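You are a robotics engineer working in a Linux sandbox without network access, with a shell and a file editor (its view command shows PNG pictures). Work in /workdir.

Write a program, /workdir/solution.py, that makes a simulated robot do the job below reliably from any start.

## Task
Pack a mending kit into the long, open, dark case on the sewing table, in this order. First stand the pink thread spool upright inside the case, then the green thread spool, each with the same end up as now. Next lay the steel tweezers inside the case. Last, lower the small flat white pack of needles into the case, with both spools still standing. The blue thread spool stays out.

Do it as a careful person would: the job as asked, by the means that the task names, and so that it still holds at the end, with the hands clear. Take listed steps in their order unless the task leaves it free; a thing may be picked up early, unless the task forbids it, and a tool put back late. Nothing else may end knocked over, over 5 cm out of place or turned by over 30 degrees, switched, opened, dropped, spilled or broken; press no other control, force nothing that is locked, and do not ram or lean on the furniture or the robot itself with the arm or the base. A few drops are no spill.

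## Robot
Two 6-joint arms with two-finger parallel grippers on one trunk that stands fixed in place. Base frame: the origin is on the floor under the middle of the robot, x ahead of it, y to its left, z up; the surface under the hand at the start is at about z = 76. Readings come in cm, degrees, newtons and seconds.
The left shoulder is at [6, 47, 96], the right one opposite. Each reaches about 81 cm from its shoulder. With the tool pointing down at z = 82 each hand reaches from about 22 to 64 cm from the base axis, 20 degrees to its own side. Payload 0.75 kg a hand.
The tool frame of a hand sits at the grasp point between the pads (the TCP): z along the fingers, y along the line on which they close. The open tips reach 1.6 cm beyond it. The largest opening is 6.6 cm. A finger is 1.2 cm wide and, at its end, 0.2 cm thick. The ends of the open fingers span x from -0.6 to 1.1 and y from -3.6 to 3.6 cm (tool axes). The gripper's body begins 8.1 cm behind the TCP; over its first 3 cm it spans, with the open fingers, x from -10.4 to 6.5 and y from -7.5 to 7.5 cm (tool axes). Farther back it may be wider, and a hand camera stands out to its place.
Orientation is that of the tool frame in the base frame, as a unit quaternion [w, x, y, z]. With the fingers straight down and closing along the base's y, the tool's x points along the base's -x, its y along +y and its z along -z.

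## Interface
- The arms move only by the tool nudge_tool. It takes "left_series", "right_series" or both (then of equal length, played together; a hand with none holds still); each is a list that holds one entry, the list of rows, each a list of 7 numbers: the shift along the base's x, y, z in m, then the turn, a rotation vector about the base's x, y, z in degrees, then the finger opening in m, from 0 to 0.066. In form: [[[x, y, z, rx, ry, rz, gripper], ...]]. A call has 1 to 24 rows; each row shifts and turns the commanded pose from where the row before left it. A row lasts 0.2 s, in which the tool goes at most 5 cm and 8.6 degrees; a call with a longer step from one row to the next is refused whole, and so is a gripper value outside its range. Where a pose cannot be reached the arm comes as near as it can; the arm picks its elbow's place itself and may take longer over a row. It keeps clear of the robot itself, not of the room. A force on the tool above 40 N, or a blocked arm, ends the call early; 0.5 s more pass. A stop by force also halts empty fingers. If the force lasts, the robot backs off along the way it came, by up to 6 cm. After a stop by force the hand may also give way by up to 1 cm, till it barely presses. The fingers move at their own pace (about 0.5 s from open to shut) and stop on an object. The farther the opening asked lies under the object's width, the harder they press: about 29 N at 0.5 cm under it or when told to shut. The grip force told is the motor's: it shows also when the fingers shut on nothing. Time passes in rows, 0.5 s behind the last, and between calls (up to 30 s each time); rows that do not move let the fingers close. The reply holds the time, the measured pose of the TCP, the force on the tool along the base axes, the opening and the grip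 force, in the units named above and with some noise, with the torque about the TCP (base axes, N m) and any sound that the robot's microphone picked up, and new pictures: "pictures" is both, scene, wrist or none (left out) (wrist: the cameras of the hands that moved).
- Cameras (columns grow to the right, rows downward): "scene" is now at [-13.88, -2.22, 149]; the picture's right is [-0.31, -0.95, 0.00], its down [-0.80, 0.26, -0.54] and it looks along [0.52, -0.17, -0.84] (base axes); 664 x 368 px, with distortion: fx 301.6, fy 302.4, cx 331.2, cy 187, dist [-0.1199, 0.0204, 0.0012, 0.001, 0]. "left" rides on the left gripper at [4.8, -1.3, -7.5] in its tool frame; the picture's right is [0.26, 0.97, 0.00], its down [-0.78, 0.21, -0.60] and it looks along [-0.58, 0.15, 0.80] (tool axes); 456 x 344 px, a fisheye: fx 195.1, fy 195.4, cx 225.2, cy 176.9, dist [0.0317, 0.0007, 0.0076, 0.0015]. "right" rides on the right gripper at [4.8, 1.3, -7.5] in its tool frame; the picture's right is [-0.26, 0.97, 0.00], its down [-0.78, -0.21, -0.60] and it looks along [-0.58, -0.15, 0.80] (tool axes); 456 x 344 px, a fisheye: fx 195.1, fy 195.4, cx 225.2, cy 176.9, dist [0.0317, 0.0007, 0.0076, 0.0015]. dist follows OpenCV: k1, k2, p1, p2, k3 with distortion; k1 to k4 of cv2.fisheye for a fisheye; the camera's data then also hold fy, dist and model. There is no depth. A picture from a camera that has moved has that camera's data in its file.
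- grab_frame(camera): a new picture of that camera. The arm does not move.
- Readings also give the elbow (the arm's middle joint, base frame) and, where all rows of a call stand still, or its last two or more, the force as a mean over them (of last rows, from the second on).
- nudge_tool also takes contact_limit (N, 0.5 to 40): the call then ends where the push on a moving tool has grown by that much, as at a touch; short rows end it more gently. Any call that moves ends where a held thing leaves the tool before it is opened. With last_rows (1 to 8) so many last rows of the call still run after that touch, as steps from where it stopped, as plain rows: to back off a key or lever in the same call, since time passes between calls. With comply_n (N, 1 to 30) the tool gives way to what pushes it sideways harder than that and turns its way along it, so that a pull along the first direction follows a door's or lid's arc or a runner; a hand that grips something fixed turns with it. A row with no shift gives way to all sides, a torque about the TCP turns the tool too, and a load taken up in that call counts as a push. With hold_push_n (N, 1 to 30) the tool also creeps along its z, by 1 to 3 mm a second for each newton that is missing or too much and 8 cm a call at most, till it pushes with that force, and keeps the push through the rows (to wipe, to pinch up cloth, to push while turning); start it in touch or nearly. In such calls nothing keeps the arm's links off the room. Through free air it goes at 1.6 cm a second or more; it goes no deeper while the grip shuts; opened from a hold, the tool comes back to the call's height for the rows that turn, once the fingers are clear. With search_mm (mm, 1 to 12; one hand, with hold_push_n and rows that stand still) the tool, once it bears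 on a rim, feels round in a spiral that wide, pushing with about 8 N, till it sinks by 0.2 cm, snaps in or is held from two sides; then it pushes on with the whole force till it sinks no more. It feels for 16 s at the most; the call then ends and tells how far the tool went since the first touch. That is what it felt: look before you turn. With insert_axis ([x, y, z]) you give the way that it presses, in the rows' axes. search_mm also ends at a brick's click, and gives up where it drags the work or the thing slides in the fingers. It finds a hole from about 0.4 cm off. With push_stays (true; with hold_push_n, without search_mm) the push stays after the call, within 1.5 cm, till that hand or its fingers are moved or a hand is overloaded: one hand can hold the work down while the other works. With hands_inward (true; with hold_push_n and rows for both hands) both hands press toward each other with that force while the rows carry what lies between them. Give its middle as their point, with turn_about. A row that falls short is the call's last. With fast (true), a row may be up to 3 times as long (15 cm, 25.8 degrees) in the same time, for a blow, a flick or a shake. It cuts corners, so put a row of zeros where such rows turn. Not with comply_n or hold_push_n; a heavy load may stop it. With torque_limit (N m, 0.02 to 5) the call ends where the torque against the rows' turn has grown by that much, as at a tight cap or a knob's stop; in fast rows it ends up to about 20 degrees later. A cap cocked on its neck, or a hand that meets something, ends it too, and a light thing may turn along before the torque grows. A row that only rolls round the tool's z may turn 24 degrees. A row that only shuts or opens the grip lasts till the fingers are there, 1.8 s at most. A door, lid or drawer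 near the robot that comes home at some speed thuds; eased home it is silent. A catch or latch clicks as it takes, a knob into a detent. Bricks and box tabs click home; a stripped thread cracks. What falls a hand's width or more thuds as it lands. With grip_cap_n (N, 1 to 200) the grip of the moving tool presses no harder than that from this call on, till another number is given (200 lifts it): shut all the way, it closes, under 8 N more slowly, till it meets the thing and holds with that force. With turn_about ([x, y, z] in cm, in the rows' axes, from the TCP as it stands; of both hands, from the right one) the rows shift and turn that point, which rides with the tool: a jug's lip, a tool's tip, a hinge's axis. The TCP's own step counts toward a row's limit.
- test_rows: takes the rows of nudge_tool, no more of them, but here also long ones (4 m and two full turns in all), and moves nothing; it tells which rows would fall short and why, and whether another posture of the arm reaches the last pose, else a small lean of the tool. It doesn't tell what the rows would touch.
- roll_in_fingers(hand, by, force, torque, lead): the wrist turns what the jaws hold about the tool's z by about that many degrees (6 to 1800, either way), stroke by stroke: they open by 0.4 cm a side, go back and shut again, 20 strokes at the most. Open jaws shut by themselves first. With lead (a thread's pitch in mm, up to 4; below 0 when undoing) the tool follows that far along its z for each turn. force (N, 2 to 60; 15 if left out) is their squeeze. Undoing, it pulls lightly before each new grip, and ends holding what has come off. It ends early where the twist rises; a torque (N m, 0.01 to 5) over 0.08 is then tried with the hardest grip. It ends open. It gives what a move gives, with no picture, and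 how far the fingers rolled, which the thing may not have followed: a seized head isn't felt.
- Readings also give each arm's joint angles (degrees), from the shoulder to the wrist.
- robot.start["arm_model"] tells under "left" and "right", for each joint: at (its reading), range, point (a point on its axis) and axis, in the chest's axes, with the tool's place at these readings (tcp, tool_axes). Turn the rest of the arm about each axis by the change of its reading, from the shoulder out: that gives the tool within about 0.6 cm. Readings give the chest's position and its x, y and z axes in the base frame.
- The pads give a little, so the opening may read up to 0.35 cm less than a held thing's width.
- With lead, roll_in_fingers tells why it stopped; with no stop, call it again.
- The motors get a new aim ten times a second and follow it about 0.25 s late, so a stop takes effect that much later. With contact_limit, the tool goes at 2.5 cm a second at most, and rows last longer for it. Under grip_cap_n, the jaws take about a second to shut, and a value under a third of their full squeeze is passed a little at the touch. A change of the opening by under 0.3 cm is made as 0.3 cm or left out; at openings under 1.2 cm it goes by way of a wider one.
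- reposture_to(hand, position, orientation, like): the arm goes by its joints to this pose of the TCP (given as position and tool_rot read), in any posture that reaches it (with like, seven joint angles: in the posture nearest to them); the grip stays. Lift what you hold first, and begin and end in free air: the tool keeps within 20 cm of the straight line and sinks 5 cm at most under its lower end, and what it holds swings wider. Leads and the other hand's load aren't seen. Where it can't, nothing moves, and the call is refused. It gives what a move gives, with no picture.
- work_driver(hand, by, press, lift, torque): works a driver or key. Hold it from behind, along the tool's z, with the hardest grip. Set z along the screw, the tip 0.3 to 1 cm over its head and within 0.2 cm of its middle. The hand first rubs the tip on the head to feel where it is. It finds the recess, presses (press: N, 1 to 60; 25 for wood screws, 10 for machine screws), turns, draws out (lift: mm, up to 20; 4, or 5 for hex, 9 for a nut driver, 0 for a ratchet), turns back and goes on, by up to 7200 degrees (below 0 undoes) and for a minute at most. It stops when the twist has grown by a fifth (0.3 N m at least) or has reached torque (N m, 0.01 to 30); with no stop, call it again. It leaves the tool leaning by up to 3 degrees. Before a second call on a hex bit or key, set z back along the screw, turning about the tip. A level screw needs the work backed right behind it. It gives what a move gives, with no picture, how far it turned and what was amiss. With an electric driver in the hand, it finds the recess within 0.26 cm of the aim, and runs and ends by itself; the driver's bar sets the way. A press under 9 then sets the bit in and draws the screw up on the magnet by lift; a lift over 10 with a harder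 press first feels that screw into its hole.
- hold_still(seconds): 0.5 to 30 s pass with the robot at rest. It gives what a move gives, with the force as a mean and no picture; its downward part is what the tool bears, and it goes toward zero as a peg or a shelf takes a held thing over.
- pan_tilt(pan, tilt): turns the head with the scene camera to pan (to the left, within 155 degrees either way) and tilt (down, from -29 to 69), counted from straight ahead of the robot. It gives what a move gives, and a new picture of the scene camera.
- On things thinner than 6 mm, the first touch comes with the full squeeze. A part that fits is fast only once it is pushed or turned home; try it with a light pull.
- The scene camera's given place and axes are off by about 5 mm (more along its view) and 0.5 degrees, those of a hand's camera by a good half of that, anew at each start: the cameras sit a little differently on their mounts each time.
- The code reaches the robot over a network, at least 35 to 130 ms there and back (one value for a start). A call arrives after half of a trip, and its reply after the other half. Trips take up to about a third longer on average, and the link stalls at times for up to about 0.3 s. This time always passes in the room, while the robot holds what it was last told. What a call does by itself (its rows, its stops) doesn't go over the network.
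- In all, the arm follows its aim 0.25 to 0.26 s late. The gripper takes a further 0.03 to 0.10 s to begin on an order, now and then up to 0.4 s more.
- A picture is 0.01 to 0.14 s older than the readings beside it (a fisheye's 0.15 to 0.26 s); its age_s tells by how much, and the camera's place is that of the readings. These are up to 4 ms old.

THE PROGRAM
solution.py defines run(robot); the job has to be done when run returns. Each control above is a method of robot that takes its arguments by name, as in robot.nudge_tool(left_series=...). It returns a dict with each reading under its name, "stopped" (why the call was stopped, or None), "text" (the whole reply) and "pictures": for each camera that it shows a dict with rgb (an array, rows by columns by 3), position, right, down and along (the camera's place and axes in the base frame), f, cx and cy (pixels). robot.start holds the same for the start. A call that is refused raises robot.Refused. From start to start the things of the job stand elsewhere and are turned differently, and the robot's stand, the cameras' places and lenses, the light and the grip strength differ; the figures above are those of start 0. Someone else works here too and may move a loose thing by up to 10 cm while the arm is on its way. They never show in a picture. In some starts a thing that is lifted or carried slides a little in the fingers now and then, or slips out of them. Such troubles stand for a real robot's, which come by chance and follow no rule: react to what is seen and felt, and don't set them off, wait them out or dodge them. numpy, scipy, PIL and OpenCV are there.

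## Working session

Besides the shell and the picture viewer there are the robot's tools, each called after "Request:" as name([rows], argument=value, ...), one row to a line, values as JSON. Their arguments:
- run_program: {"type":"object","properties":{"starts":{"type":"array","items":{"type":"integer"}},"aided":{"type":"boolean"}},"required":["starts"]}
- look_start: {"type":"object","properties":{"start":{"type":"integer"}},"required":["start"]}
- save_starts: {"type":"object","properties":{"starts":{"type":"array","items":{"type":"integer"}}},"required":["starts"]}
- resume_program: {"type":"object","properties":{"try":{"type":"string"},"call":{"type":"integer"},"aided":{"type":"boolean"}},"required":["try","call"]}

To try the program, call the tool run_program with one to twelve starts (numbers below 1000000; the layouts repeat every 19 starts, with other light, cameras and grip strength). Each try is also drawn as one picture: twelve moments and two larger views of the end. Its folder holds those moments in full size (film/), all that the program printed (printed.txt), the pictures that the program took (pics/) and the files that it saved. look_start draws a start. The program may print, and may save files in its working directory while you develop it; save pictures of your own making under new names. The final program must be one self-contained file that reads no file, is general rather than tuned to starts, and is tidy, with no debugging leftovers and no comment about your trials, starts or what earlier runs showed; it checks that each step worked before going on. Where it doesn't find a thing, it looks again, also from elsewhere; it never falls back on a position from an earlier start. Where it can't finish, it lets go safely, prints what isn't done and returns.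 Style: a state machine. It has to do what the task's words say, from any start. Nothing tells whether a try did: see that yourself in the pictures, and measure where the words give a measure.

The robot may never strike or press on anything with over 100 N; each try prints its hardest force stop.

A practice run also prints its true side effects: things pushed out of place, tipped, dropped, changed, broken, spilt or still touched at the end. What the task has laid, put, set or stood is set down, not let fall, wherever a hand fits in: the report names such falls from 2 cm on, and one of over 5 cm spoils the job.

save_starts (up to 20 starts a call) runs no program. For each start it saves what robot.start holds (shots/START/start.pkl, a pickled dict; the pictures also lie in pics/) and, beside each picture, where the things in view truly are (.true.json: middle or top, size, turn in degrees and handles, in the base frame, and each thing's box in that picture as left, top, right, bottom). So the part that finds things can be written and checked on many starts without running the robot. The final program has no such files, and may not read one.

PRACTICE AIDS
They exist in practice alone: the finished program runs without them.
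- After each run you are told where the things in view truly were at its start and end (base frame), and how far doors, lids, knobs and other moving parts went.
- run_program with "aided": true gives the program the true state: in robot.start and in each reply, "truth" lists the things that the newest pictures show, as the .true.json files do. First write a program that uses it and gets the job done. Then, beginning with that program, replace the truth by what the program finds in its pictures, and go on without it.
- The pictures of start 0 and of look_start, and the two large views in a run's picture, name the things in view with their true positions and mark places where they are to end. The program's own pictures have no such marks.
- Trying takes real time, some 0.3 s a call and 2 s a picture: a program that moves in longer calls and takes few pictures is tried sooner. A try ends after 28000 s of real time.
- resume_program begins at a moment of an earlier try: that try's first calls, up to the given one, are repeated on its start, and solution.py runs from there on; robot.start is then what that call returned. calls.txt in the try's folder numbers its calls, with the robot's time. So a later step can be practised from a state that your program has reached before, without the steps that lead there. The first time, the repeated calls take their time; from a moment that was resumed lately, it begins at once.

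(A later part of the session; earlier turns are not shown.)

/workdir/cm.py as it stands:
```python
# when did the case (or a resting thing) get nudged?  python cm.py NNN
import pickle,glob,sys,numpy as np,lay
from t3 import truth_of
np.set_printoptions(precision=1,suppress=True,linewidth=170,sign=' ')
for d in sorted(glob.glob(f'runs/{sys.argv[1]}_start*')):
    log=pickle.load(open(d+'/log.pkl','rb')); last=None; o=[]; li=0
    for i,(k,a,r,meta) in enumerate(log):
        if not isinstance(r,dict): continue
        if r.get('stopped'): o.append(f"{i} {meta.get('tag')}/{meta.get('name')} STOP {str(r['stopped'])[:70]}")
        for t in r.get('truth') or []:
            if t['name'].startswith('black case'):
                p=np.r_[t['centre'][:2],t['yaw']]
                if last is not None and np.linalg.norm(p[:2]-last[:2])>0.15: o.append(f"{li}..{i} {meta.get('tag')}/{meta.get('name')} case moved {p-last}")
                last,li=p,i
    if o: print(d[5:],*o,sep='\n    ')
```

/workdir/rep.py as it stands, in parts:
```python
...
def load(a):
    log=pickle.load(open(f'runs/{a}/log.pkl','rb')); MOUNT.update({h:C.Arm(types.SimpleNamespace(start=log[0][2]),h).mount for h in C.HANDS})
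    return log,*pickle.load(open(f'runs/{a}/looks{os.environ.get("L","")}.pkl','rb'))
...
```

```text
truly, at the end (base frame, cm): thread spool middle [57.8, -12.1, 78.5], turned 28.0 degrees; thread spool middle [59.5, -18.7, 78.5], turned 113.0 degrees; tweezers middle [55.3, -16.0, 76.8], turned -75.0 degrees; black case of eyelet boxes middle [55.5, -10.1, 80.3], turned -79.0 degrees; sealed pack of machine needles middle [55.4, -4.4, 76.8], turned -81.0 degrees; pre-tension nut middle [41.3, 57.5, 98.0], turned to 135.0 degrees (shut 0.0, open 270.0); foot pressure screw middle [49.8, 61.3, 101.9], turned to 135.0 degrees (shut 0.0, open 270.0); winder latch middle [48.3, 38.8, 100.3], turned to 0.0 degrees (shut 0.0, open 48.0); winder spindle middle [50.0, 42.5, 99.6], turned to 0.0 degrees (shut 0.0, open 360.0); stitch length dial middle [40.9, 38.8, 89.2], turned to 90.0 degrees (shut 0.0, open 180.0); tension nut middle [42.0, 57.6, 87.7], turned to 135.0 degrees (shut 0.0, open 270.0); seam key middle [50.6, 32.5, 102.5], slid to -0.0 (shut 0.0, open 0.3); tack key middle [50.6, 28.7, 102.5], slid to -0.0 (shut 0.0, open 0.3); reverse lever middle [40.1, 29.7, 89.2], turned to -0.0 degrees (shut 0.0, open 22.0); lamp key middle [50.6, 24.8, 102.5], slid to -0.0 (shut 0.0, open 0.3)
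truly, parts that move: handwheel turns from 0 (shut) to 360 (open) degrees: 0 at the start, 0 to 0 on the way, 0 at the end; lamp key slides from 0 (shut) to 3 (open) mm: -0 at the start, -0 to -0 on the way, -0 at the end; tack key slides from 0 (shut) to 3 (open) mm: -0 at the start, -0 to -0 on the way, -0 at the end; reverse lever turns from 0 (shut) to 22 (open) degrees: -0 at the start, -0 to -0 on the way, -0 at the end; seam key slides from 0 (shut) to 3 (open) mm: -0 at the start, -0 to -0 on the way, -0 at the end; winder latch turns from 0 (shut) to 48 (open) degrees: 0 at the start, 0 to 0 on the way, 0 at the end; stitch length dial turns from 0 (shut) to 180 (open) degrees: 90 at the start, 90 to 90 on the way, 90 at the end; table drawer slides from 0 (shut) to 250 (open) mm: 0 at the start, 0 to 0 on the way, 0 at the end
The kit is packed.

start 148: the program ran to its end; ended at 276 s after 123 calls; force stops 0; side effects: none; picture: runs/032_start148/film.png
truly, at the start (base frame, cm): thread spool middle [32.2, 8.6, 78.1], turned -180.0 degrees; eyelet case top [47.6, -1.9, 76.4], turned 71.0 degrees; thread spool middle [25.2, -16.9, 78.1], turned 105.0 degrees; tweezers middle [26.0, 17.0, 76.4], turned 114.0 degrees; black case of eyelet boxes middle [47.6, -1.9, 80.3], turned 71.0 degrees; sealed pack of machine needles middle [30.9, 1.7, 76.4], turned -83.0 degrees; handwheel middle [43.0, 27.3, 93.5], turned to 0.0 degrees (shut 0.0, open 360.0); lamp key middle [45.6, 34.8, 102.5], slid to -0.0 (shut 0.0, open 0.3); tack key middle [45.6, 38.7, 102.5], slid to -0.0 (shut 0.0, open 0.3); reverse lever middle [35.1, 39.7, 89.2], turned to -0.0 degrees (shut 0.0, open 22.0); seam key middle [45.6, 42.5, 102.5], slid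 to -0.0 (shut 0.0, open 0.3); winder latch middle [43.3, 48.8, 100.3], turned to 0.0 degrees (shut 0.0, open 48.0); main switch middle [59.5, 22.0, 82.6], turned to 180.0 degrees (shut 0.0, open 180.0); stitch length dial middle [35.9, 48.8, 89.2], turned to 90.0 degrees (shut 0.0, open 180.0); thread spool middle [48.0, -23.0, 78.1], turned -90.0 degrees; winder spindle middle [45.0, 52.5, 99.6], turned to 0.0 degrees (shut 0.0, open 360.0)
truly, at the end (base frame, cm): thread spool middle [42.7, -9.3, 78.5], turned -117.0 degrees; eyelet case top [47.6, -1.9, 76.4], turned 71.0 degrees; thread spool middle [46.9, -10.7, 78.5], turned -154.0 degrees; tweezers middle [50.7, 5.8, 76.8], turned -99.0 degrees; black case of eyelet boxes middle [47.6, -1.9, 80.3], turned 71.0 degrees; sealed pack of machine needles middle [47.0, -3.7, 76.8], turned 69.0 degrees; winder latch middle [43.3, 48.8, 100.3], turned to 0.0 degrees (shut 0.0, open 48.0); pre-tension nut middle [36.3, 67.5, 98.0], turned to 135.0 degrees (shut 0.0, open 270.0); winder spindle middle [45.0, 52.5, 99.6], turned to 0.0 degrees (shut 0.0, open 360.0); seam key middle [45.6, 42.5, 102.5], slid to -0.0 (shut 0.0, open 0.3); tack key middle [45.6, 38.7, 102.5], slid to -0.0 (shut 0.0, open 0.3); stitch length dial middle [35.9, 48.8, 89.2], turned to 90.0 degrees (shut 0.0, open 180.0); lamp key middle [45.6, 34.8, 102.5], slid to -0.0 (shut 0.0, open 0.3); reverse lever middle [35.1, 39.7, 89.2], turned to -0.0 degrees (shut 0.0, open 22.0); foot pressure screw middle [44.8, 71.3, 101.9], turned to 135.0 degrees (shut 0.0, open 270.0); tension nut middle [37.0, 67.6, 87.7], turned to 135.0 degrees (shut 0.0, open 270.0)
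truly, parts that move: handwheel turns from 0 (shut) to 360 (open) degrees: 0 at the start, 0 to 0 on the way, 0 at the end; lamp key slides from 0 (shut) to 3 (open) mm: -0 at the start, -0 to -0 on the way, -0 at the end; tack key slides from 0 (shut) to 3 (open) mm: -0 at the start, -0 to -0 on the way, -0 at the end; reverse lever turns from 0 (shut) to 22 (open) degrees: -0 at the start, -0 to -0 on the way, -0 at the end; seam key slides from 0 (shut) to 3 (open) mm: -0 at the start, -0 to -0 on the way, -0 at the end; winder latch turns from 0 (shut) to 48 (open) degrees: 0 at the start, 0 to 0 on the way, 0 at the end; main switch turns from 0 (shut) to 180 (open) degrees: 180 at the start, 180 to 180 on the way, 180 at the end; stitch length dial turns from 0 (shut) to 180 (open) degrees: 90 at the start, 90 to 90 on the way, 90 at the end
Setback: the tweezers must have been moved
The kit is packed.

start 149: the program ran to its end; ended at 237 s after 107 calls; force stops 0; side effects: none; picture: runs/032_start149/film.png
truly, at the start (base frame, cm): thread spool middle [41.9, 11.1, 78.1], turned 42.0 degrees; thread spool middle [37.6, -19.2, 78.1], turned -85.0 degrees; tweezers middle [34.3, 10.3, 76.4], turned 124.0 degrees; black case of eyelet boxes middle [51.0, -3.0, 80.3], turned -90.0 degrees; sealed pack of machine needles middle [25.9, -16.2, 76.4], turned -75.0 degrees; handwheel middle [43.0, 22.3, 93.5], turned to 0.0 degrees (shut 0.0, open 360.0); lamp key middle [45.6, 29.8, 102.5], slid to -0.0 (shut 0.0, open 0.3); tack key middle [45.6, 33.7, 102.5], slid to -0.0 (shut 0.0, open 0.3); reverse lever middle [35.1, 34.7, 89.2], turned to -0.0 degrees (shut 0.0, open 22.0); seam key middle [45.6, 37.5, 102.5], slid to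 -0.0 (shut 0.0, open 0.3); winder latch middle [43.3, 43.8, 100.3], turned to 0.0 degrees (shut 0.0, open 48.0); main switch middle [59.5, 17.0, 82.6], turned to 180.0 degrees (shut 0.0, open 180.0); stitch length dial middle [35.9, 43.8, 89.2], turned to 90.0 degrees (shut 0.0, open 180.0); winder spindle middle [45.0, 47.5, 99.6], turned to 0.0 degrees (shut 0.0, open 360.0); thread cone middle [71.5, 9.5, 92.9], turned -90.0 degrees; thread cone middle [71.5, -3.5, 92.9], turned -90.0 degrees
truly, at the end (base frame, cm): thread spool middle [53.5, 2.5, 78.5], turned 2.0 degrees; eyelet case top [51.1, -3.0, 76.4], turned -90.0 degrees; thread spool middle [52.7, -4.6, 78.5], turned 116.0 degrees; tweezers middle [50.4, 5.6, 76.8], turned -108.0 degrees; black case of eyelet boxes middle [51.1, -3.0, 80.3], turned -90.0 degrees; sealed pack of machine needles middle [51.4, -12.1, 76.8], turned 89.0 degrees; pre-tension nut middle [36.3, 62.5, 98.0], turned to 135.0 degrees (shut 0.0, open 270.0); winder latch middle [43.3, 43.8, 100.3], turned to 0.0 degrees (shut 0.0, open 48.0); winder spindle middle [45.0, 47.5, 99.6], turned to 0.0 degrees (shut 0.0, open 360.0); foot pressure screw middle [44.8, 66.3, 101.9], turned to 135.0 degrees (shut 0.0, open 270.0); seam key middle [45.6, 37.5, 102.5], slid to -0.0 (shut 0.0, open 0.3); stitch length dial middle [35.9, 43.8, 89.2], turned to 90.0 degrees (shut 0.0, open 180.0); tack key middle [45.6, 33.7, 102.5], slid to -0.0 (shut 0.0, open 0.3); lamp key middle [45.6, 29.8, 102.5], slid to -0.0 (shut 0.0, open 0.3); reverse lever middle [35.1, 34.7, 89.2], turned to -0.0 degrees (shut 0.0, open 22.0); handwheel middle [43.0, 22.3, 93.5], turned to 0.0 degrees (shut 0.0, open 360.0)
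truly, parts that move: handwheel turns from 0 (shut) to 360 (open) degrees: 0 at the start, 0 to 0 on the way, 0 at the end; lamp key slides from 0 (shut) to 3 (open) mm: -0 at the start, -0 to -0 on the way, -0 at the end; tack key slides from 0 (shut) to 3 (open) mm: -0 at the start, -0 to -0 on the way, -0 at the end; reverse lever turns from 0 (shut) to 22 (open) degrees: -0 at the start, -0 to -0 on the way, -0 at the end; seam key slides from 0 (shut) to 3 (open) mm: -0 at the start, -0 to -0 on the way, -0 at the end; winder latch turns from 0 (shut) to 48 (open) degrees: 0 at the start, 0 to 0 on the way, 0 at the end; main switch turns from 0 (shut) to 180 (open) degrees: 180 at the start, 180 to 180 on the way, 180 at the end; stitch length dial turns from 0 (shut) to 180 (open) degrees: 90 at the start, 90 to 90 on the way, 90 at the end
Setback: the left arm was stopped
The kit is packed.

start 150: the program ran to its end; ended at 233 s after 109 calls; force stops 0; side effects: none; picture: runs/032_start150/film.png
truly, at the start (base frame, cm): thread spool middle [29.2, 1.9, 78.1], turned -1.0 degrees; eyelet case top [43.4, 0.0, 76.4], turned 89.0 degrees; thread spool middle [29.5, -18.2, 78.1], turned -58.0 degrees; tweezers middle [25.3, 15.7, 76.4], turned 39.0 degrees; black case of eyelet boxes middle [43.4, 0.0, 80.3], turned 89.0 degrees; sealed pack of machine needles middle [32.3, -6.8, 76.4], turned -83.0 degrees; handwheel middle [43.0, 22.3, 93.5], turned to 0.0 degrees (shut 0.0, open 360.0); lamp key middle [45.6, 29.8, 102.5], slid to -0.0 (shut 0.0, open 0.3); tack key middle [45.6, 33.7, 102.5], slid to -0.0 (shut 0.0, open 0.3); reverse lever middle [35.1, 34.7, 89.2], turned to -0.0 degrees (shut 0.0, open 22.0); seam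 key middle [45.6, 37.5, 102.5], slid to -0.0 (shut 0.0, open 0.3); winder latch middle [43.3, 43.8, 100.3], turned to 0.0 degrees (shut 0.0, open 48.0); stitch length dial middle [35.9, 43.8, 89.2], turned to 90.0 degrees (shut 0.0, open 180.0); thread spool middle [48.3, -28.0, 78.1], turned -90.0 degrees; main switch middle [59.5, 17.0, 82.6], turned to 180.0 degrees (shut 0.0, open 180.0); winder spindle middle [45.0, 47.5, 99.6], turned to 0.0 degrees (shut 0.0, open 360.0)
truly, at the end (base frame, cm): thread spool middle [45.6, -9.4, 78.5], turned 20.0 degrees; eyelet case top [43.4, 0.0, 76.4], turned 89.0 degrees; thread spool middle [41.4, -9.4, 78.5], turned -105.0 degrees; tweezers middle [43.6, 7.8, 76.8], turned 90.0 degrees; black case of eyelet boxes middle [43.4, 0.0, 80.3], turned 89.0 degrees; sealed pack of machine needles middle [43.7, -2.4, 76.8], turned 92.0 degrees; pre-tension nut middle [36.3, 62.5, 98.0], turned to 135.0 degrees (shut 0.0, open 270.0); winder latch middle [43.3, 43.8, 100.3], turned to 0.0 degrees (shut 0.0, open 48.0); winder spindle middle [45.0, 47.5, 99.6], turned to 0.0 degrees (shut 0.0, open 360.0); seam key middle [45.6, 37.5, 102.5], slid to -0.0 (shut 0.0, open 0.3); foot pressure screw middle [44.8, 66.3, 101.9], turned to 135.0 degrees (shut 0.0, open 270.0); stitch length dial middle [35.9, 43.8, 89.2], turned to 90.0 degrees (shut 0.0, open 180.0); tack key middle [45.6, 33.7, 102.5], slid to -0.0 (shut 0.0, open 0.3); tension nut middle [37.0, 62.6, 87.7], turned to 135.0 degrees (shut 0.0, open 270.0); lamp key middle [45.6, 29.8, 102.5], slid to -0.0 (shut 0.0, open 0.3); reverse lever middle [35.1, 34.7, 89.2], turned to -0.0 degrees (shut 0.0, open 22.0)
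truly, parts that move: handwheel turns from 0 (shut) to 360 (open) degrees: 0 at the start, 0 to 0 on the way, 0 at the end; lamp key slides from 0 (shut) to 3 (open) mm: -0 at the start, -0 to -0 on the way, -0 at the end; tack key slides from 0 (shut) to 3 (open) mm: -0 at the start, -0 to -0 on the way, -0 at the end; reverse lever turns from 0 (shut) to 22 (open) degrees: -0 at the start, -0 to -0 on the way, -0 at the end; seam key slides from 0 (shut) to 3 (open) mm: -0 at the start, -0 to -0 on the way, -0 at the end; winder latch turns from 0 (shut) to 48 (open) degrees: 0 at the start, 0 to 0 on the way, 0 at the end; stitch length dial turns from 0 (shut) to 180 (open) degrees: 90 at the start, 90 to 90 on the way, 90 at the end; main switch turns from 0 (shut) to 180 (open) degrees: 180 at the start, 180 to 180 on the way, 180 at the end
The kit is packed.

start 151: the program ran to its end; ended at 252 s after 112 calls; force stops 0; side effects: none; picture: runs/032_start151/film.png
truly, at the start (base frame, cm): thread spool middle [46.7, 18.9, 78.1], turned 9.0 degrees; eyelet case top [52.7, -4.4, 76.4], turned 110.0 degrees; thread spool middle [34.0, -17.9, 78.1], turned -24.0 degrees; tweezers middle [33.2, 19.2, 76.4], turned -106.0 degrees; black case of eyelet boxes middle [52.7, -4.4, 80.3], turned 110.0 degrees; sealed pack of machine needles middle [33.8, -0.4, 76.4], turned 50.0 degrees; handwheel middle [53.0, 22.3, 93.5], turned to 0.0 degrees (shut 0.0, open 360.0); lamp key middle [55.6, 29.8, 102.5], slid to -0.0 (shut 0.0, open 0.3); reverse lever middle [45.1, 34.7, 89.2], turned to -0.0 degrees (shut 0.0, open 22.0); tack key middle [55.6, 33.7, 102.5], slid to -0.0 (shut 0.0, open 0.3); winder latch middle [53.3, 43.8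, 100.3], turned to 0.0 degrees (shut 0.0, open 48.0); stitch length dial middle [45.9, 43.8, 89.2], turned to 90.0 degrees (shut 0.0, open 180.0); winder spindle middle [55.0, 47.5, 99.6], turned to 0.0 degrees (shut 0.0, open 360.0); main switch middle [69.5, 17.0, 82.6], turned to 180.0 degrees (shut 0.0, open 180.0); thread spool middle [59.9, -28.0, 78.1], turned -90.0 degrees; table drawer middle [48.6, -11.0, 66.3], slid to 0.0 (shut 0.0, open 25.0)
truly, at the end (base frame, cm): thread spool middle [52.4, 3.3, 78.5], turned -2.0 degrees; eyelet case top [52.7, -4.4, 76.4], turned 110.0 degrees; thread spool middle [54.9, -5.0, 78.5], turned 131.0 degrees; tweezers middle [50.7, -1.7, 76.8], turned -76.0 degrees; black case of eyelet boxes middle [52.7, -4.4, 80.3], turned 110.0 degrees; sealed pack of machine needles middle [56.4, -12.4, 76.8], turned 110.0 degrees; pre-tension nut middle [46.3, 62.5, 98.0], turned to 135.0 degrees (shut 0.0, open 270.0); winder latch middle [53.3, 43.8, 100.3], turned to 0.0 degrees (shut 0.0, open 48.0); stitch length dial middle [45.9, 43.8, 89.2], turned to 90.0 degrees (shut 0.0, open 180.0); winder spindle middle [55.0, 47.5, 99.6], turned to 0.0 degrees (shut 0.0, open 360.0); foot pressure screw middle [54.8, 66.3, 101.9], turned to 135.0 degrees (shut 0.0, open 270.0); seam key middle [55.6, 37.5, 102.5], slid to -0.0 (shut 0.0, open 0.3); reverse lever middle [45.1, 34.7, 89.2], turned to -0.0 degrees (shut 0.0, open 22.0); tack key middle [55.6, 33.7, 102.5], slid to -0.0 (shut 0.0, open 0.3); lamp key middle [55.6, 29.8, 102.5], slid to -0.0 (shut 0.0, open 0.3)
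truly, parts that move: handwheel turns from 0 (shut) to 360 (open) degrees: 0 at the start, 0 to 0 on the way, 0 at the end; lamp key slides from 0 (shut) to 3 (open) mm: -0 at the start, -0 to -0 on the way, -0 at the end; reverse lever turns from 0 (shut) to 22 (open) degrees: -0 at the start, -0 to -0 on the way, -0 at the end; tack key slides from 0 (shut) to 3 (open) mm: -0 at the start, -0 to -0 on the way, -0 at the end; winder latch turns from 0 (shut) to 48 (open) degrees: 0 at the start, 0 to 0 on the way, 0 at the end; stitch length dial turns from 0 (shut) to 180 (open) degrees: 90 at the start, 90 to 90 on the way, 90 at the end; winder spindle turns from 0 (shut) to 360 (open) degrees: 0 at the start, 0 to 0 on the way, 0 at the end; main switch turns from 0 (shut) to 180 (open) degrees: 180 at the start, 180 to 180 on the way, 180 at the end
The kit is packed.

start 152: the program ran to its end; ended at 300 s after 135 calls; force stops 0; side effects: none; picture: runs/032_start152/film.png
truly, at the start (base frame, cm): thread spool middle [34.7, 19.1, 78.1], turned 91.0 degrees; eyelet case top [35.9, 1.4, 76.4], turned 11.0 degrees; thread spool middle [40.5, -25.9, 78.1], turned -2.0 degrees; tweezers middle [25.3, 20.6, 76.4], turned -107.0 degrees; black case of eyelet boxes middle [35.9, 1.4, 80.3], turned 11.0 degrees; sealed pack of machine needles middle [23.4, -14.7, 76.4], turned -173.0 degrees; handwheel middle [43.0, 22.3, 93.5], turned to 0.0 degrees (shut 0.0, open 360.0); lamp key middle [45.6, 29.8, 102.5], slid to -0.0 (shut 0.0, open 0.3); tack key middle [45.6, 33.7, 102.5], slid to -0.0 (shut 0.0, open 0.3); reverse lever middle [35.1, 34.7, 89.2], turned to -0.0 degrees (shut 0.0, open 22.0); seam key middle [45.6,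 37.5, 102.5], slid to -0.0 (shut 0.0, open 0.3); main switch middle [59.5, 17.0, 82.6], turned to 180.0 degrees (shut 0.0, open 180.0); winder latch middle [43.3, 43.8, 100.3], turned to 0.0 degrees (shut 0.0, open 48.0); stitch length dial middle [35.9, 43.8, 89.2], turned to 90.0 degrees (shut 0.0, open 180.0); winder spindle middle [45.0, 47.5, 99.6], turned to 0.0 degrees (shut 0.0, open 360.0); thread cone middle [71.5, 9.5, 92.9], turned -90.0 degrees
truly, at the end (base frame, cm): thread spool middle [34.6, 3.2, 78.5], turned 71.0 degrees; eyelet case top [36.0, 1.3, 76.4], turned 11.0 degrees; thread spool middle [35.5, -1.1, 78.5], turned 71.0 degrees; tweezers middle [43.0, 2.8, 76.8], turned -167.0 degrees; black case of eyelet boxes middle [36.0, 1.3, 80.3], turned 11.0 degrees; sealed pack of machine needles middle [28.5, -0.8, 76.8], turned -165.0 degrees; pre-tension nut middle [36.3, 62.5, 98.0], turned to 135.0 degrees (shut 0.0, open 270.0); winder latch middle [43.3, 43.8, 100.3], turned to 0.0 degrees (shut 0.0, open 48.0); winder spindle middle [45.0, 47.5, 99.6], turned to 0.0 degrees (shut 0.0, open 360.0); foot pressure screw middle [44.8, 66.3, 101.9], turned to 135.0 degrees (shut 0.0, open 270.0); seam key middle [45.6, 37.5, 102.5], slid to -0.0 (shut 0.0, open 0.3); stitch length dial middle [35.9, 43.8, 89.2], turned to 90.0 degrees (shut 0.0, open 180.0); tack key middle [45.6, 33.7, 102.5], slid to -0.0 (shut 0.0, open 0.3); reverse lever middle [35.1, 34.7, 89.2], turned to -0.0 degrees (shut 0.0, open 22.0); lamp key middle [45.6, 29.8, 102.5], slid to -0.0 (shut 0.0, open 0.3); handwheel middle [43.0, 22.3, 93.5], turned to 0.0 degrees (shut 0.0, open 360.0)
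truly, parts that move: handwheel turns from 0 (shut) to 360 (open) degrees: 0 at the start, 0 to 0 on the way, 0 at the end; lamp key slides from 0 (shut) to 3 (open) mm: -0 at the start, -0 to -0 on the way, -0 at the end; tack key slides from 0 (shut) to 3 (open) mm: -0 at the start, -0 to -0 on the way, -0 at the end; reverse lever turns from 0 (shut) to 22 (open) degrees: -0 at the start, -0 to -0 on the way, -0 at the end; seam key slides from 0 (shut) to 3 (open) mm: -0 at the start, -0 to -0 on the way, -0 at the end; main switch turns from 0 (shut) to 180 (open) degrees: 180 at the start, 180 to 180 on the way, 180 at the end; winder latch turns from 0 (shut) to 48 (open) degrees: 0 at the start, 0 to 0 on the way, 0 at the end; stitch length dial turns from 0 (shut) to 180 (open) degrees: 90 at the start, 90 to 90 on the way, 90 at the end
Setback: the pink spool must have been moved
Setback: the fingers do not hold the needle pack
The kit is packed.

start 153: the program ran to its end; ended at 211 s after 103 calls; force stops 0; side effects: none; picture: runs/032_start153/film.png
truly, at the start (base frame, cm): thread spool middle [31.6, -1.7, 78.1], turned 88.0 degrees; eyelet case top [48.6, -9.0, 76.4], turned 90.0 degrees; thread spool middle [40.4, -31.0, 78.1], turned 162.0 degrees; tweezers middle [25.5, 13.3, 76.4], turned 108.0 degrees; black case of eyelet boxes middle [48.6, -9.0, 80.3], turned 90.0 degrees; sealed pack of machine needles middle [26.0, -29.0, 76.4], turned -145.0 degrees; handwheel middle [43.0, 17.3, 93.5], turned to 0.0 degrees (shut 0.0, open 360.0); lamp key middle [45.6, 24.8, 102.5], slid to -0.0 (shut 0.0, open 0.3); tack key middle [45.6, 28.7, 102.5], slid to -0.0 (shut 0.0, open 0.3); reverse lever middle [35.1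, 29.7, 89.2], turned to -0.0 degrees (shut 0.0, open 22.0); seam key middle [45.6, 32.5, 102.5], slid to -0.0 (shut 0.0, open 0.3); main switch middle [59.5, 12.0, 82.6], turned to 180.0 degrees (shut 0.0, open 180.0); winder latch middle [43.3, 38.8, 100.3], turned to 0.0 degrees (shut 0.0, open 48.0); stitch length dial middle [35.9, 38.8, 89.2], turned to 90.0 degrees (shut 0.0, open 180.0); thread spool middle [48.9, -33.0, 78.1], turned -90.0 degrees; thread cone middle [71.5, 4.5, 92.9], turned -90.0 degrees
truly, at the end (base frame, cm): thread spool middle [45.7, -18.5, 78.5], turned -41.0 degrees; thread spool middle [49.8, -18.4, 78.5], turned 100.0 degrees; tweezers middle [48.7, -2.3, 76.8], turned 90.0 degrees; black case of eyelet boxes middle [48.6, -9.0, 80.3], turned 90.0 degrees; sealed pack of machine needles middle [47.8, -11.9, 76.8], turned 90.0 degrees; pre-tension nut middle [36.3, 57.5, 98.0], turned to 135.0 degrees (shut 0.0, open 270.0); foot pressure screw middle [44.8, 61.3, 101.9], turned to 135.0 degrees (shut 0.0, open 270.0); winder latch middle [43.3, 38.8, 100.3], turned to 0.0 degrees (shut 0.0, open 48.0); winder spindle middle [45.0, 42.5, 99.6], turned to 0.0 degrees (shut 0.0, open 360.0); tension nut middle [37.0, 57.6, 87.7], turned to 135.0 degrees (shut 0.0, open 270.0); stitch length dial middle [35.9, 38.8, 89.2], turned to 90.0 degrees (shut 0.0, open 180.0); seam key middle [45.6, 32.5, 102.5], slid to -0.0 (shut 0.0, open 0.3); tack key middle [45.6, 28.7, 102.5], slid to -0.0 (shut 0.0, open 0.3); reverse lever middle [35.1, 29.7, 89.2], turned to -0.0 degrees (shut 0.0, open 22.0); lamp key middle [45.6, 24.8, 102.5], slid to -0.0 (shut 0.0, open 0.3); presser foot middle [43.9, 61.2, 78.4], slid to -0.0 (shut 0.0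, open 1.3)
truly, parts that move: handwheel turns from 0 (shut) to 360 (open) degrees: 0 at the start, 0 to 0 on the way, 0 at the end; lamp key slides from 0 (shut) to 3 (open) mm: -0 at the start, -0 to -0 on the way, -0 at the end; tack key slides from 0 (shut) to 3 (open) mm: -0 at the start, -0 to -0 on the way, -0 at the end; reverse lever turns from 0 (shut) to 22 (open) degrees: -0 at the start, -0 to -0 on the way, -0 at the end; seam key slides from 0 (shut) to 3 (open) mm: -0 at the start, -0 to -0 on the way, -0 at the end; main switch turns from 0 (shut) to 180 (open) degrees: 180 at the start, 180 to 180 on the way, 180 at the end; winder latch turns from 0 (shut) to 48 (open) degrees: 0 at the start, 0 to 0 on the way, 0 at the end; stitch length dial turns from 0 (shut) to 180 (open) degrees: 90 at the start, 90 to 90 on the way, 90 at the end
The kit is packed.

start 155: the program ran to its end; ended at 248 s after 112 calls; force stops 0; side effects: none; picture: runs/032_start155/film.png
truly, at the start (base frame, cm): thread spool middle [40.0, 14.5, 78.1], turned -98.0 degrees; eyelet case top [39.0, 1.0, 76.4], turned 175.0 degrees; thread spool middle [44.9, -14.4, 78.1], turned -130.0 degrees; tweezers middle [25.1, 13.7, 76.4], turned 137.0 degrees; black case of eyelet boxes middle [39.0, 1.0, 80.3], turned 175.0 degrees; sealed pack of machine needles middle [32.8, -22.5, 76.4], turned -4.0 degrees; handwheel middle [43.0, 22.3, 93.5], turned to 0.0 degrees (shut 0.0, open 360.0); lamp key middle [45.6, 29.8, 102.5], slid to -0.0 (shut 0.0, open 0.3); tack key middle [45.6, 33.6, 102.5], slid to -0.0 (shut 0.0, open 0.3); reverse lever middle [35.1, 34.7, 89.2], turned to -0.0 degrees (shut 0.0, open 22.0); main switch middle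 [59.5, 17.0, 82.6], turned to 180.0 degrees (shut 0.0, open 180.0); winder latch middle [43.3, 43.8, 100.3], turned to 0.0 degrees (shut 0.0, open 48.0); stitch length dial middle [35.9, 43.8, 89.2], turned to 90.0 degrees (shut 0.0, open 180.0); thread spool middle [50.3, -28.0, 78.1], turned -90.0 degrees; thread cone middle [71.5, 9.5, 92.9], turned -90.0 degrees; table drawer middle [38.6, -11.0, 66.3], slid to 0.0 (shut 0.0, open 25.0)
truly, at the end (base frame, cm): thread spool middle [37.9, 3.3, 78.5], turned -136.0 degrees; eyelet case top [39.2, 1.0, 76.4], turned 175.0 degrees; thread spool middle [37.0, -0.5, 78.5], turned -90.0 degrees; tweezers middle [46.0, 0.3, 76.8], turned 175.0 degrees; black case of eyelet boxes middle [39.2, 1.0, 80.3], turned 175.0 degrees; sealed pack of machine needles middle [30.3, 1.5, 76.8], turned -6.0 degrees; pre-tension nut middle [36.3, 62.5, 98.0], turned to 135.0 degrees (shut 0.0, open 270.0); winder latch middle [43.3, 43.8, 100.3], turned to 0.0 degrees (shut 0.0, open 48.0); winder spindle middle [45.0, 47.5, 99.6], turned to 0.0 degrees (shut 0.0, open 360.0); seam key middle [45.6, 37.5, 102.5], slid to -0.0 (shut 0.0, open 0.3); foot pressure screw middle [44.8, 66.3, 101.9], turned to 135.0 degrees (shut 0.0, open 270.0); stitch length dial middle [35.9, 43.8, 89.2], turned to 90.0 degrees (shut 0.0, open 180.0); tack key middle [45.6, 33.6, 102.5], slid to -0.0 (shut 0.0, open 0.3); reverse lever middle [35.1, 34.7, 89.2], turned to -0.0 degrees (shut 0.0, open 22.0); tension nut middle [37.1, 62.6, 87.7], turned to 135.0 degrees (shut 0.0, open 270.0); lamp key middle [45.6, 29.8, 102.5], slid to -0.0 (shut 0.0, open 0.3)
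truly, parts that move: handwheel turns from 0 (shut) to 360 (open) degrees: 0 at the start, 0 to 0 on the way, 0 at the end; lamp key slides from 0 (shut) to 3 (open) mm: -0 at the start, -0 to -0 on the way, -0 at the end; tack key slides from 0 (shut) to 3 (open) mm: -0 at the start, -0 to -0 on the way, -0 at the end; reverse lever turns from 0 (shut) to 22 (open) degrees: -0 at the start, -0 to -0 on the way, -0 at the end; main switch turns from 0 (shut) to 180 (open) degrees: 180 at the start, 180 to 180 on the way, 180 at the end; winder latch turns from 0 (shut) to 48 (open) degrees: 0 at the start, 0 to 0 on the way, 0 at the end; stitch length dial turns from 0 (shut) to 180 (open) degrees: 90 at the start, 90 to 90 on the way, 90 at the end; table drawer slides from 0 (shut) to 250 (open) mm: 0 at the start, 0 to 0 on the way, 0 at the end
The kit is packed.

start 156: the program ran to its end; ended at 243 s after 113 calls; force stops 0; side effects: none; picture: runs/032_start156/film.png
truly, at the start (base frame, cm): thread spool middle [25.9, 12.1, 78.1], turned -170.0 degrees; thread spool middle [36.0, -18.6, 78.1], turned 159.0 degrees; tweezers middle [29.1, 7.5, 76.4], turned -11.0 degrees; black case of eyelet boxes middle [49.1, -5.7, 80.3], turned -93.0 degrees; sealed pack of machine needles middle [28.8, -14.0, 76.4], turned 8.0 degrees; handwheel middle [43.0, 22.3, 93.5], turned to 0.0 degrees (shut 0.0, open 360.0); lamp key middle [45.6, 29.8, 102.5], slid to -0.0 (shut 0.0, open 0.3); tack key middle [45.6, 33.6, 102.5], slid to -0.0 (shut 0.0, open 0.3); reverse lever middle [35.1, 34.7, 89.2], turned to -0.0 degrees (shut 0.0, open 22.0); seam key middle [45.6, 37.5, 102.5], slid to -0.0 (shut 0.0, open 0.3); winder latch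 middle [43.3, 43.8, 100.3], turned to 0.0 degrees (shut 0.0, open 48.0); thread spool middle [50.5, -28.0, 78.1], turned -90.0 degrees; stitch length dial middle [35.9, 43.8, 89.2], turned to 90.0 degrees (shut 0.0, open 180.0); winder spindle middle [45.0, 47.5, 99.6], turned to 0.0 degrees (shut 0.0, open 360.0); main switch middle [59.5, 17.0, 82.6], turned to 180.0 degrees (shut 0.0, open 180.0)
truly, at the end (base frame, cm): thread spool middle [50.7, -14.8, 78.5], turned 147.0 degrees; thread spool middle [46.5, -14.8, 78.5], turned 144.0 degrees; tweezers middle [49.3, 2.8, 76.8], turned 88.0 degrees; black case of eyelet boxes middle [49.1, -5.7, 80.3], turned -93.0 degrees; sealed pack of machine needles middle [49.3, -7.2, 76.8], turned 88.0 degrees; pre-tension nut middle [36.3, 62.5, 98.0], turned to 135.0 degrees (shut 0.0, open 270.0); winder latch middle [43.3, 43.8, 100.3], turned to 0.0 degrees (shut 0.0, open 48.0); winder spindle middle [45.0, 47.5, 99.6], turned to 0.0 degrees (shut 0.0, open 360.0); foot pressure screw middle [44.8, 66.3, 101.9], turned to 135.0 degrees (shut 0.0, open 270.0); seam key middle [45.6, 37.5, 102.5], slid to -0.0 (shut 0.0, open 0.3); stitch length dial middle [35.9, 43.8, 89.2], turned to 90.0 degrees (shut 0.0, open 180.0); tack key middle [45.6, 33.6, 102.5], slid to -0.0 (shut 0.0, open 0.3); reverse lever middle [35.1, 34.7, 89.2], turned to -0.0 degrees (shut 0.0, open 22.0); lamp key middle [45.6, 29.8, 102.5], slid to -0.0 (shut 0.0, open 0.3); handwheel middle [43.0, 22.3, 93.5], turned to 0.0 degrees (shut 0.0, open 360.0)
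truly, parts that move: handwheel turns from 0 (shut) to 360 (open) degrees: 0 at the start, 0 to 0 on the way, 0 at the end; lamp key slides from 0 (shut) to 3 (open) mm: -0 at the start, -0 to -0 on the way, -0 at the end; tack key slides from 0 (shut) to 3 (open) mm: -0 at the start, -0 to -0 on the way, -0 at the end; reverse lever turns from 0 (shut) to 22 (open) degrees: -0 at the start, -0 to -0 on the way, -0 at the end; seam key slides from 0 (shut) to 3 (open) mm: -0 at the start, -0 to -0 on the way, -0 at the end; winder latch turns from 0 (shut) to 48 (open) degrees: 0 at the start, 0 to 0 on the way, 0 at the end; stitch length dial turns from 0 (shut) to 180 (open) degrees: 90 at the start, 90 to 90 on the way, 90 at the end; winder spindle turns from 0 (shut) to 360 (open) degrees: 0 at the start, 0 to 0 on the way, 0 at the end
The kit is packed.
```

```bash
cd /workdir; python cm.py 032; python rep.py 032_start149 | grep -n -B3 -A3 SETBACK | cut -c1-200; python rep.py 032_start152 | grep -B3 -A3 "SETBACK in [gcls]" | cut -c1-200; python - <<'EOF'
import pickle
log=pickle.load(open('/workdir/runs/032_start146/log.pkl','rb')); last=None
for i,(k,a,r,m) in enumerate(log):
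    if isinstance(r,dict):
        for t in r.get('truth') or []:
            if t['name']=='handwheel':
                v={k:v for k,v in t.items() if k not in ('name','centre','size','box')}
                if v!=last: print(i,m.get('tag'),m.get('name'),v)
                last=v
EOF
```

```text
032_start146
    13..14 grasp/pink case moved [ 0.2  0.  -1. ]
032_start149
    74 carry/tweezers STOP stopped in row 22 (left hand): the held thing left the tool; the comma
032_start152
    90..91 set_down/tweezers case moved [ 0.1 -0.2  0. ]
032_start155
    103..104 set_down/pack case moved [ 0.2  0.   0. ]
23- 68 #15 desc l |twe 100% 1.00 (-0.1 0.3 -0)
24- 73 opening 0.78
25- 74 TEXT ['heard: thud']
26: 74 SETBACK in carry the left arm was stopped
27- 76 #16 insp l |cas 40% 0.64 (0.1 0.1 0) |gre 69% 0.85 (0.0 0.3) |pin 100% 1.00 (0.1 0.3) |twe 100% 0.92 (-0.1 0.1 2) TILT90
28- 76 plan tweezers left pick [ 34.2  10.6  76.  304.   -5.    0.    0.    0.    0.    0. ] place [50.8  5.7 76.4 89.5 -5.  -6.1  0.1  0.   0.   0. ] 1s
29- 79 plan pack right pick [ 26.  -16.1  76.   15.   -5.    0.    0.    0.    0.    0. ] place [ 51.6 -11.9  76.4 179.5  -5.    0.    3.5   0.    0.    0. ] 1s
 97 plan pack right pick [ 23.3 -14.9  76.   97.3   0.    0.    0.    0.    0.    0. ] place [ 28.2  -0.8  76.4 103.7   0.   -2.1   2.1  -0.    0.    0. ] 2s
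100 #22 appr r |pac 100% 0.90 (0.1 -0.1 0)
102 #23 desc r |pac 100% 1.00 (0.0 -0.1 0)
105 SETBACK in grasp the fingers do not hold the needle pack
110 #24 insp r |cas 40% 0.61 (0.1 0.2 -0) |pac 100% 0.90 (0.1 -0.1 0)
110 plan pack right pick [ 23.5 -14.8  76.   97.1   0.    0.    0.    0.    0.    0. ] place [ 28.2  -0.8  76.4 104.    0.   -2.3   1.8  -0.    0.    0. ] 1s
113 #25 appr r |pac 100% 0.89 (0.1 -0.1 -0)
0 None None {'handles': [[43.0, 26.9, 93.5]], 'moves': 'turns', 'axis': [0.0, -1.0, 0.0], 'pivot': [43.0, 29.3, 93.5], 'now': 0.0, 'shut_open': [0.0, 360.0]}
10 descend pink {'handles': [[43.0, 26.9, 93.5]], 'moves': 'turns', 'axis': [0.0, -1.0, 0.0], 'pivot': [43.0, 29.3, 93.5], 'now': 0.1, 'shut_open': [0.0, 360.0]}
```

```bash
cd /workdir && ls && wc -l core.py src/*
```

```text
__pycache__
again.txt
box.py
build.sh
c1.py
c2.py
calls.py
cm.py
core.py
crop.py
cv.py
cv2r.py
cv3r.py
d1.py
d2.py
d3.py
d4.py
d5.py
d6.py
d7.py
d8.py
dev.py
devrun.py
drops.py
e2.py
e3.py
e4.py
ed.py
env.py
faults.py
fing.pkl
fing.py
fing2.py
fing3.py
fing4.py
g1.py
g2.py
gs.py
h116.py
h116b.py
held.py
hm.py
hook.py
hull.npy
lay.py
lint.py
mont.py
pics
plot.py
pm.py
rall.sh
rep.py
replay.py
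rewrap.py
runs
shots
show.py
sl.py
sm.sh
solution.py
src
src_ctx4
start0
t1.py
t2.py
t3.py
tab.py
tdiag.py
tplan.py
trk.pkl
trk.py
tw.py
tw2.py
tw3.py
tw4.py
tw5.py
tw6.py
tw7.py
two.sh
v
v013.py
v014.py
v015.py
v016.py
v017.py
v019.py
v031.py
wm.py
wrapper.py
x1.py
x2.py
x3.py
x4.py
  1870 core.py
   270 src/p1_geom.py
   323 src/p2_plan.py
   711 src/p3_see.py
   117 src/p4_arm.py
   449 src/p5_job.py
  3740 total
```

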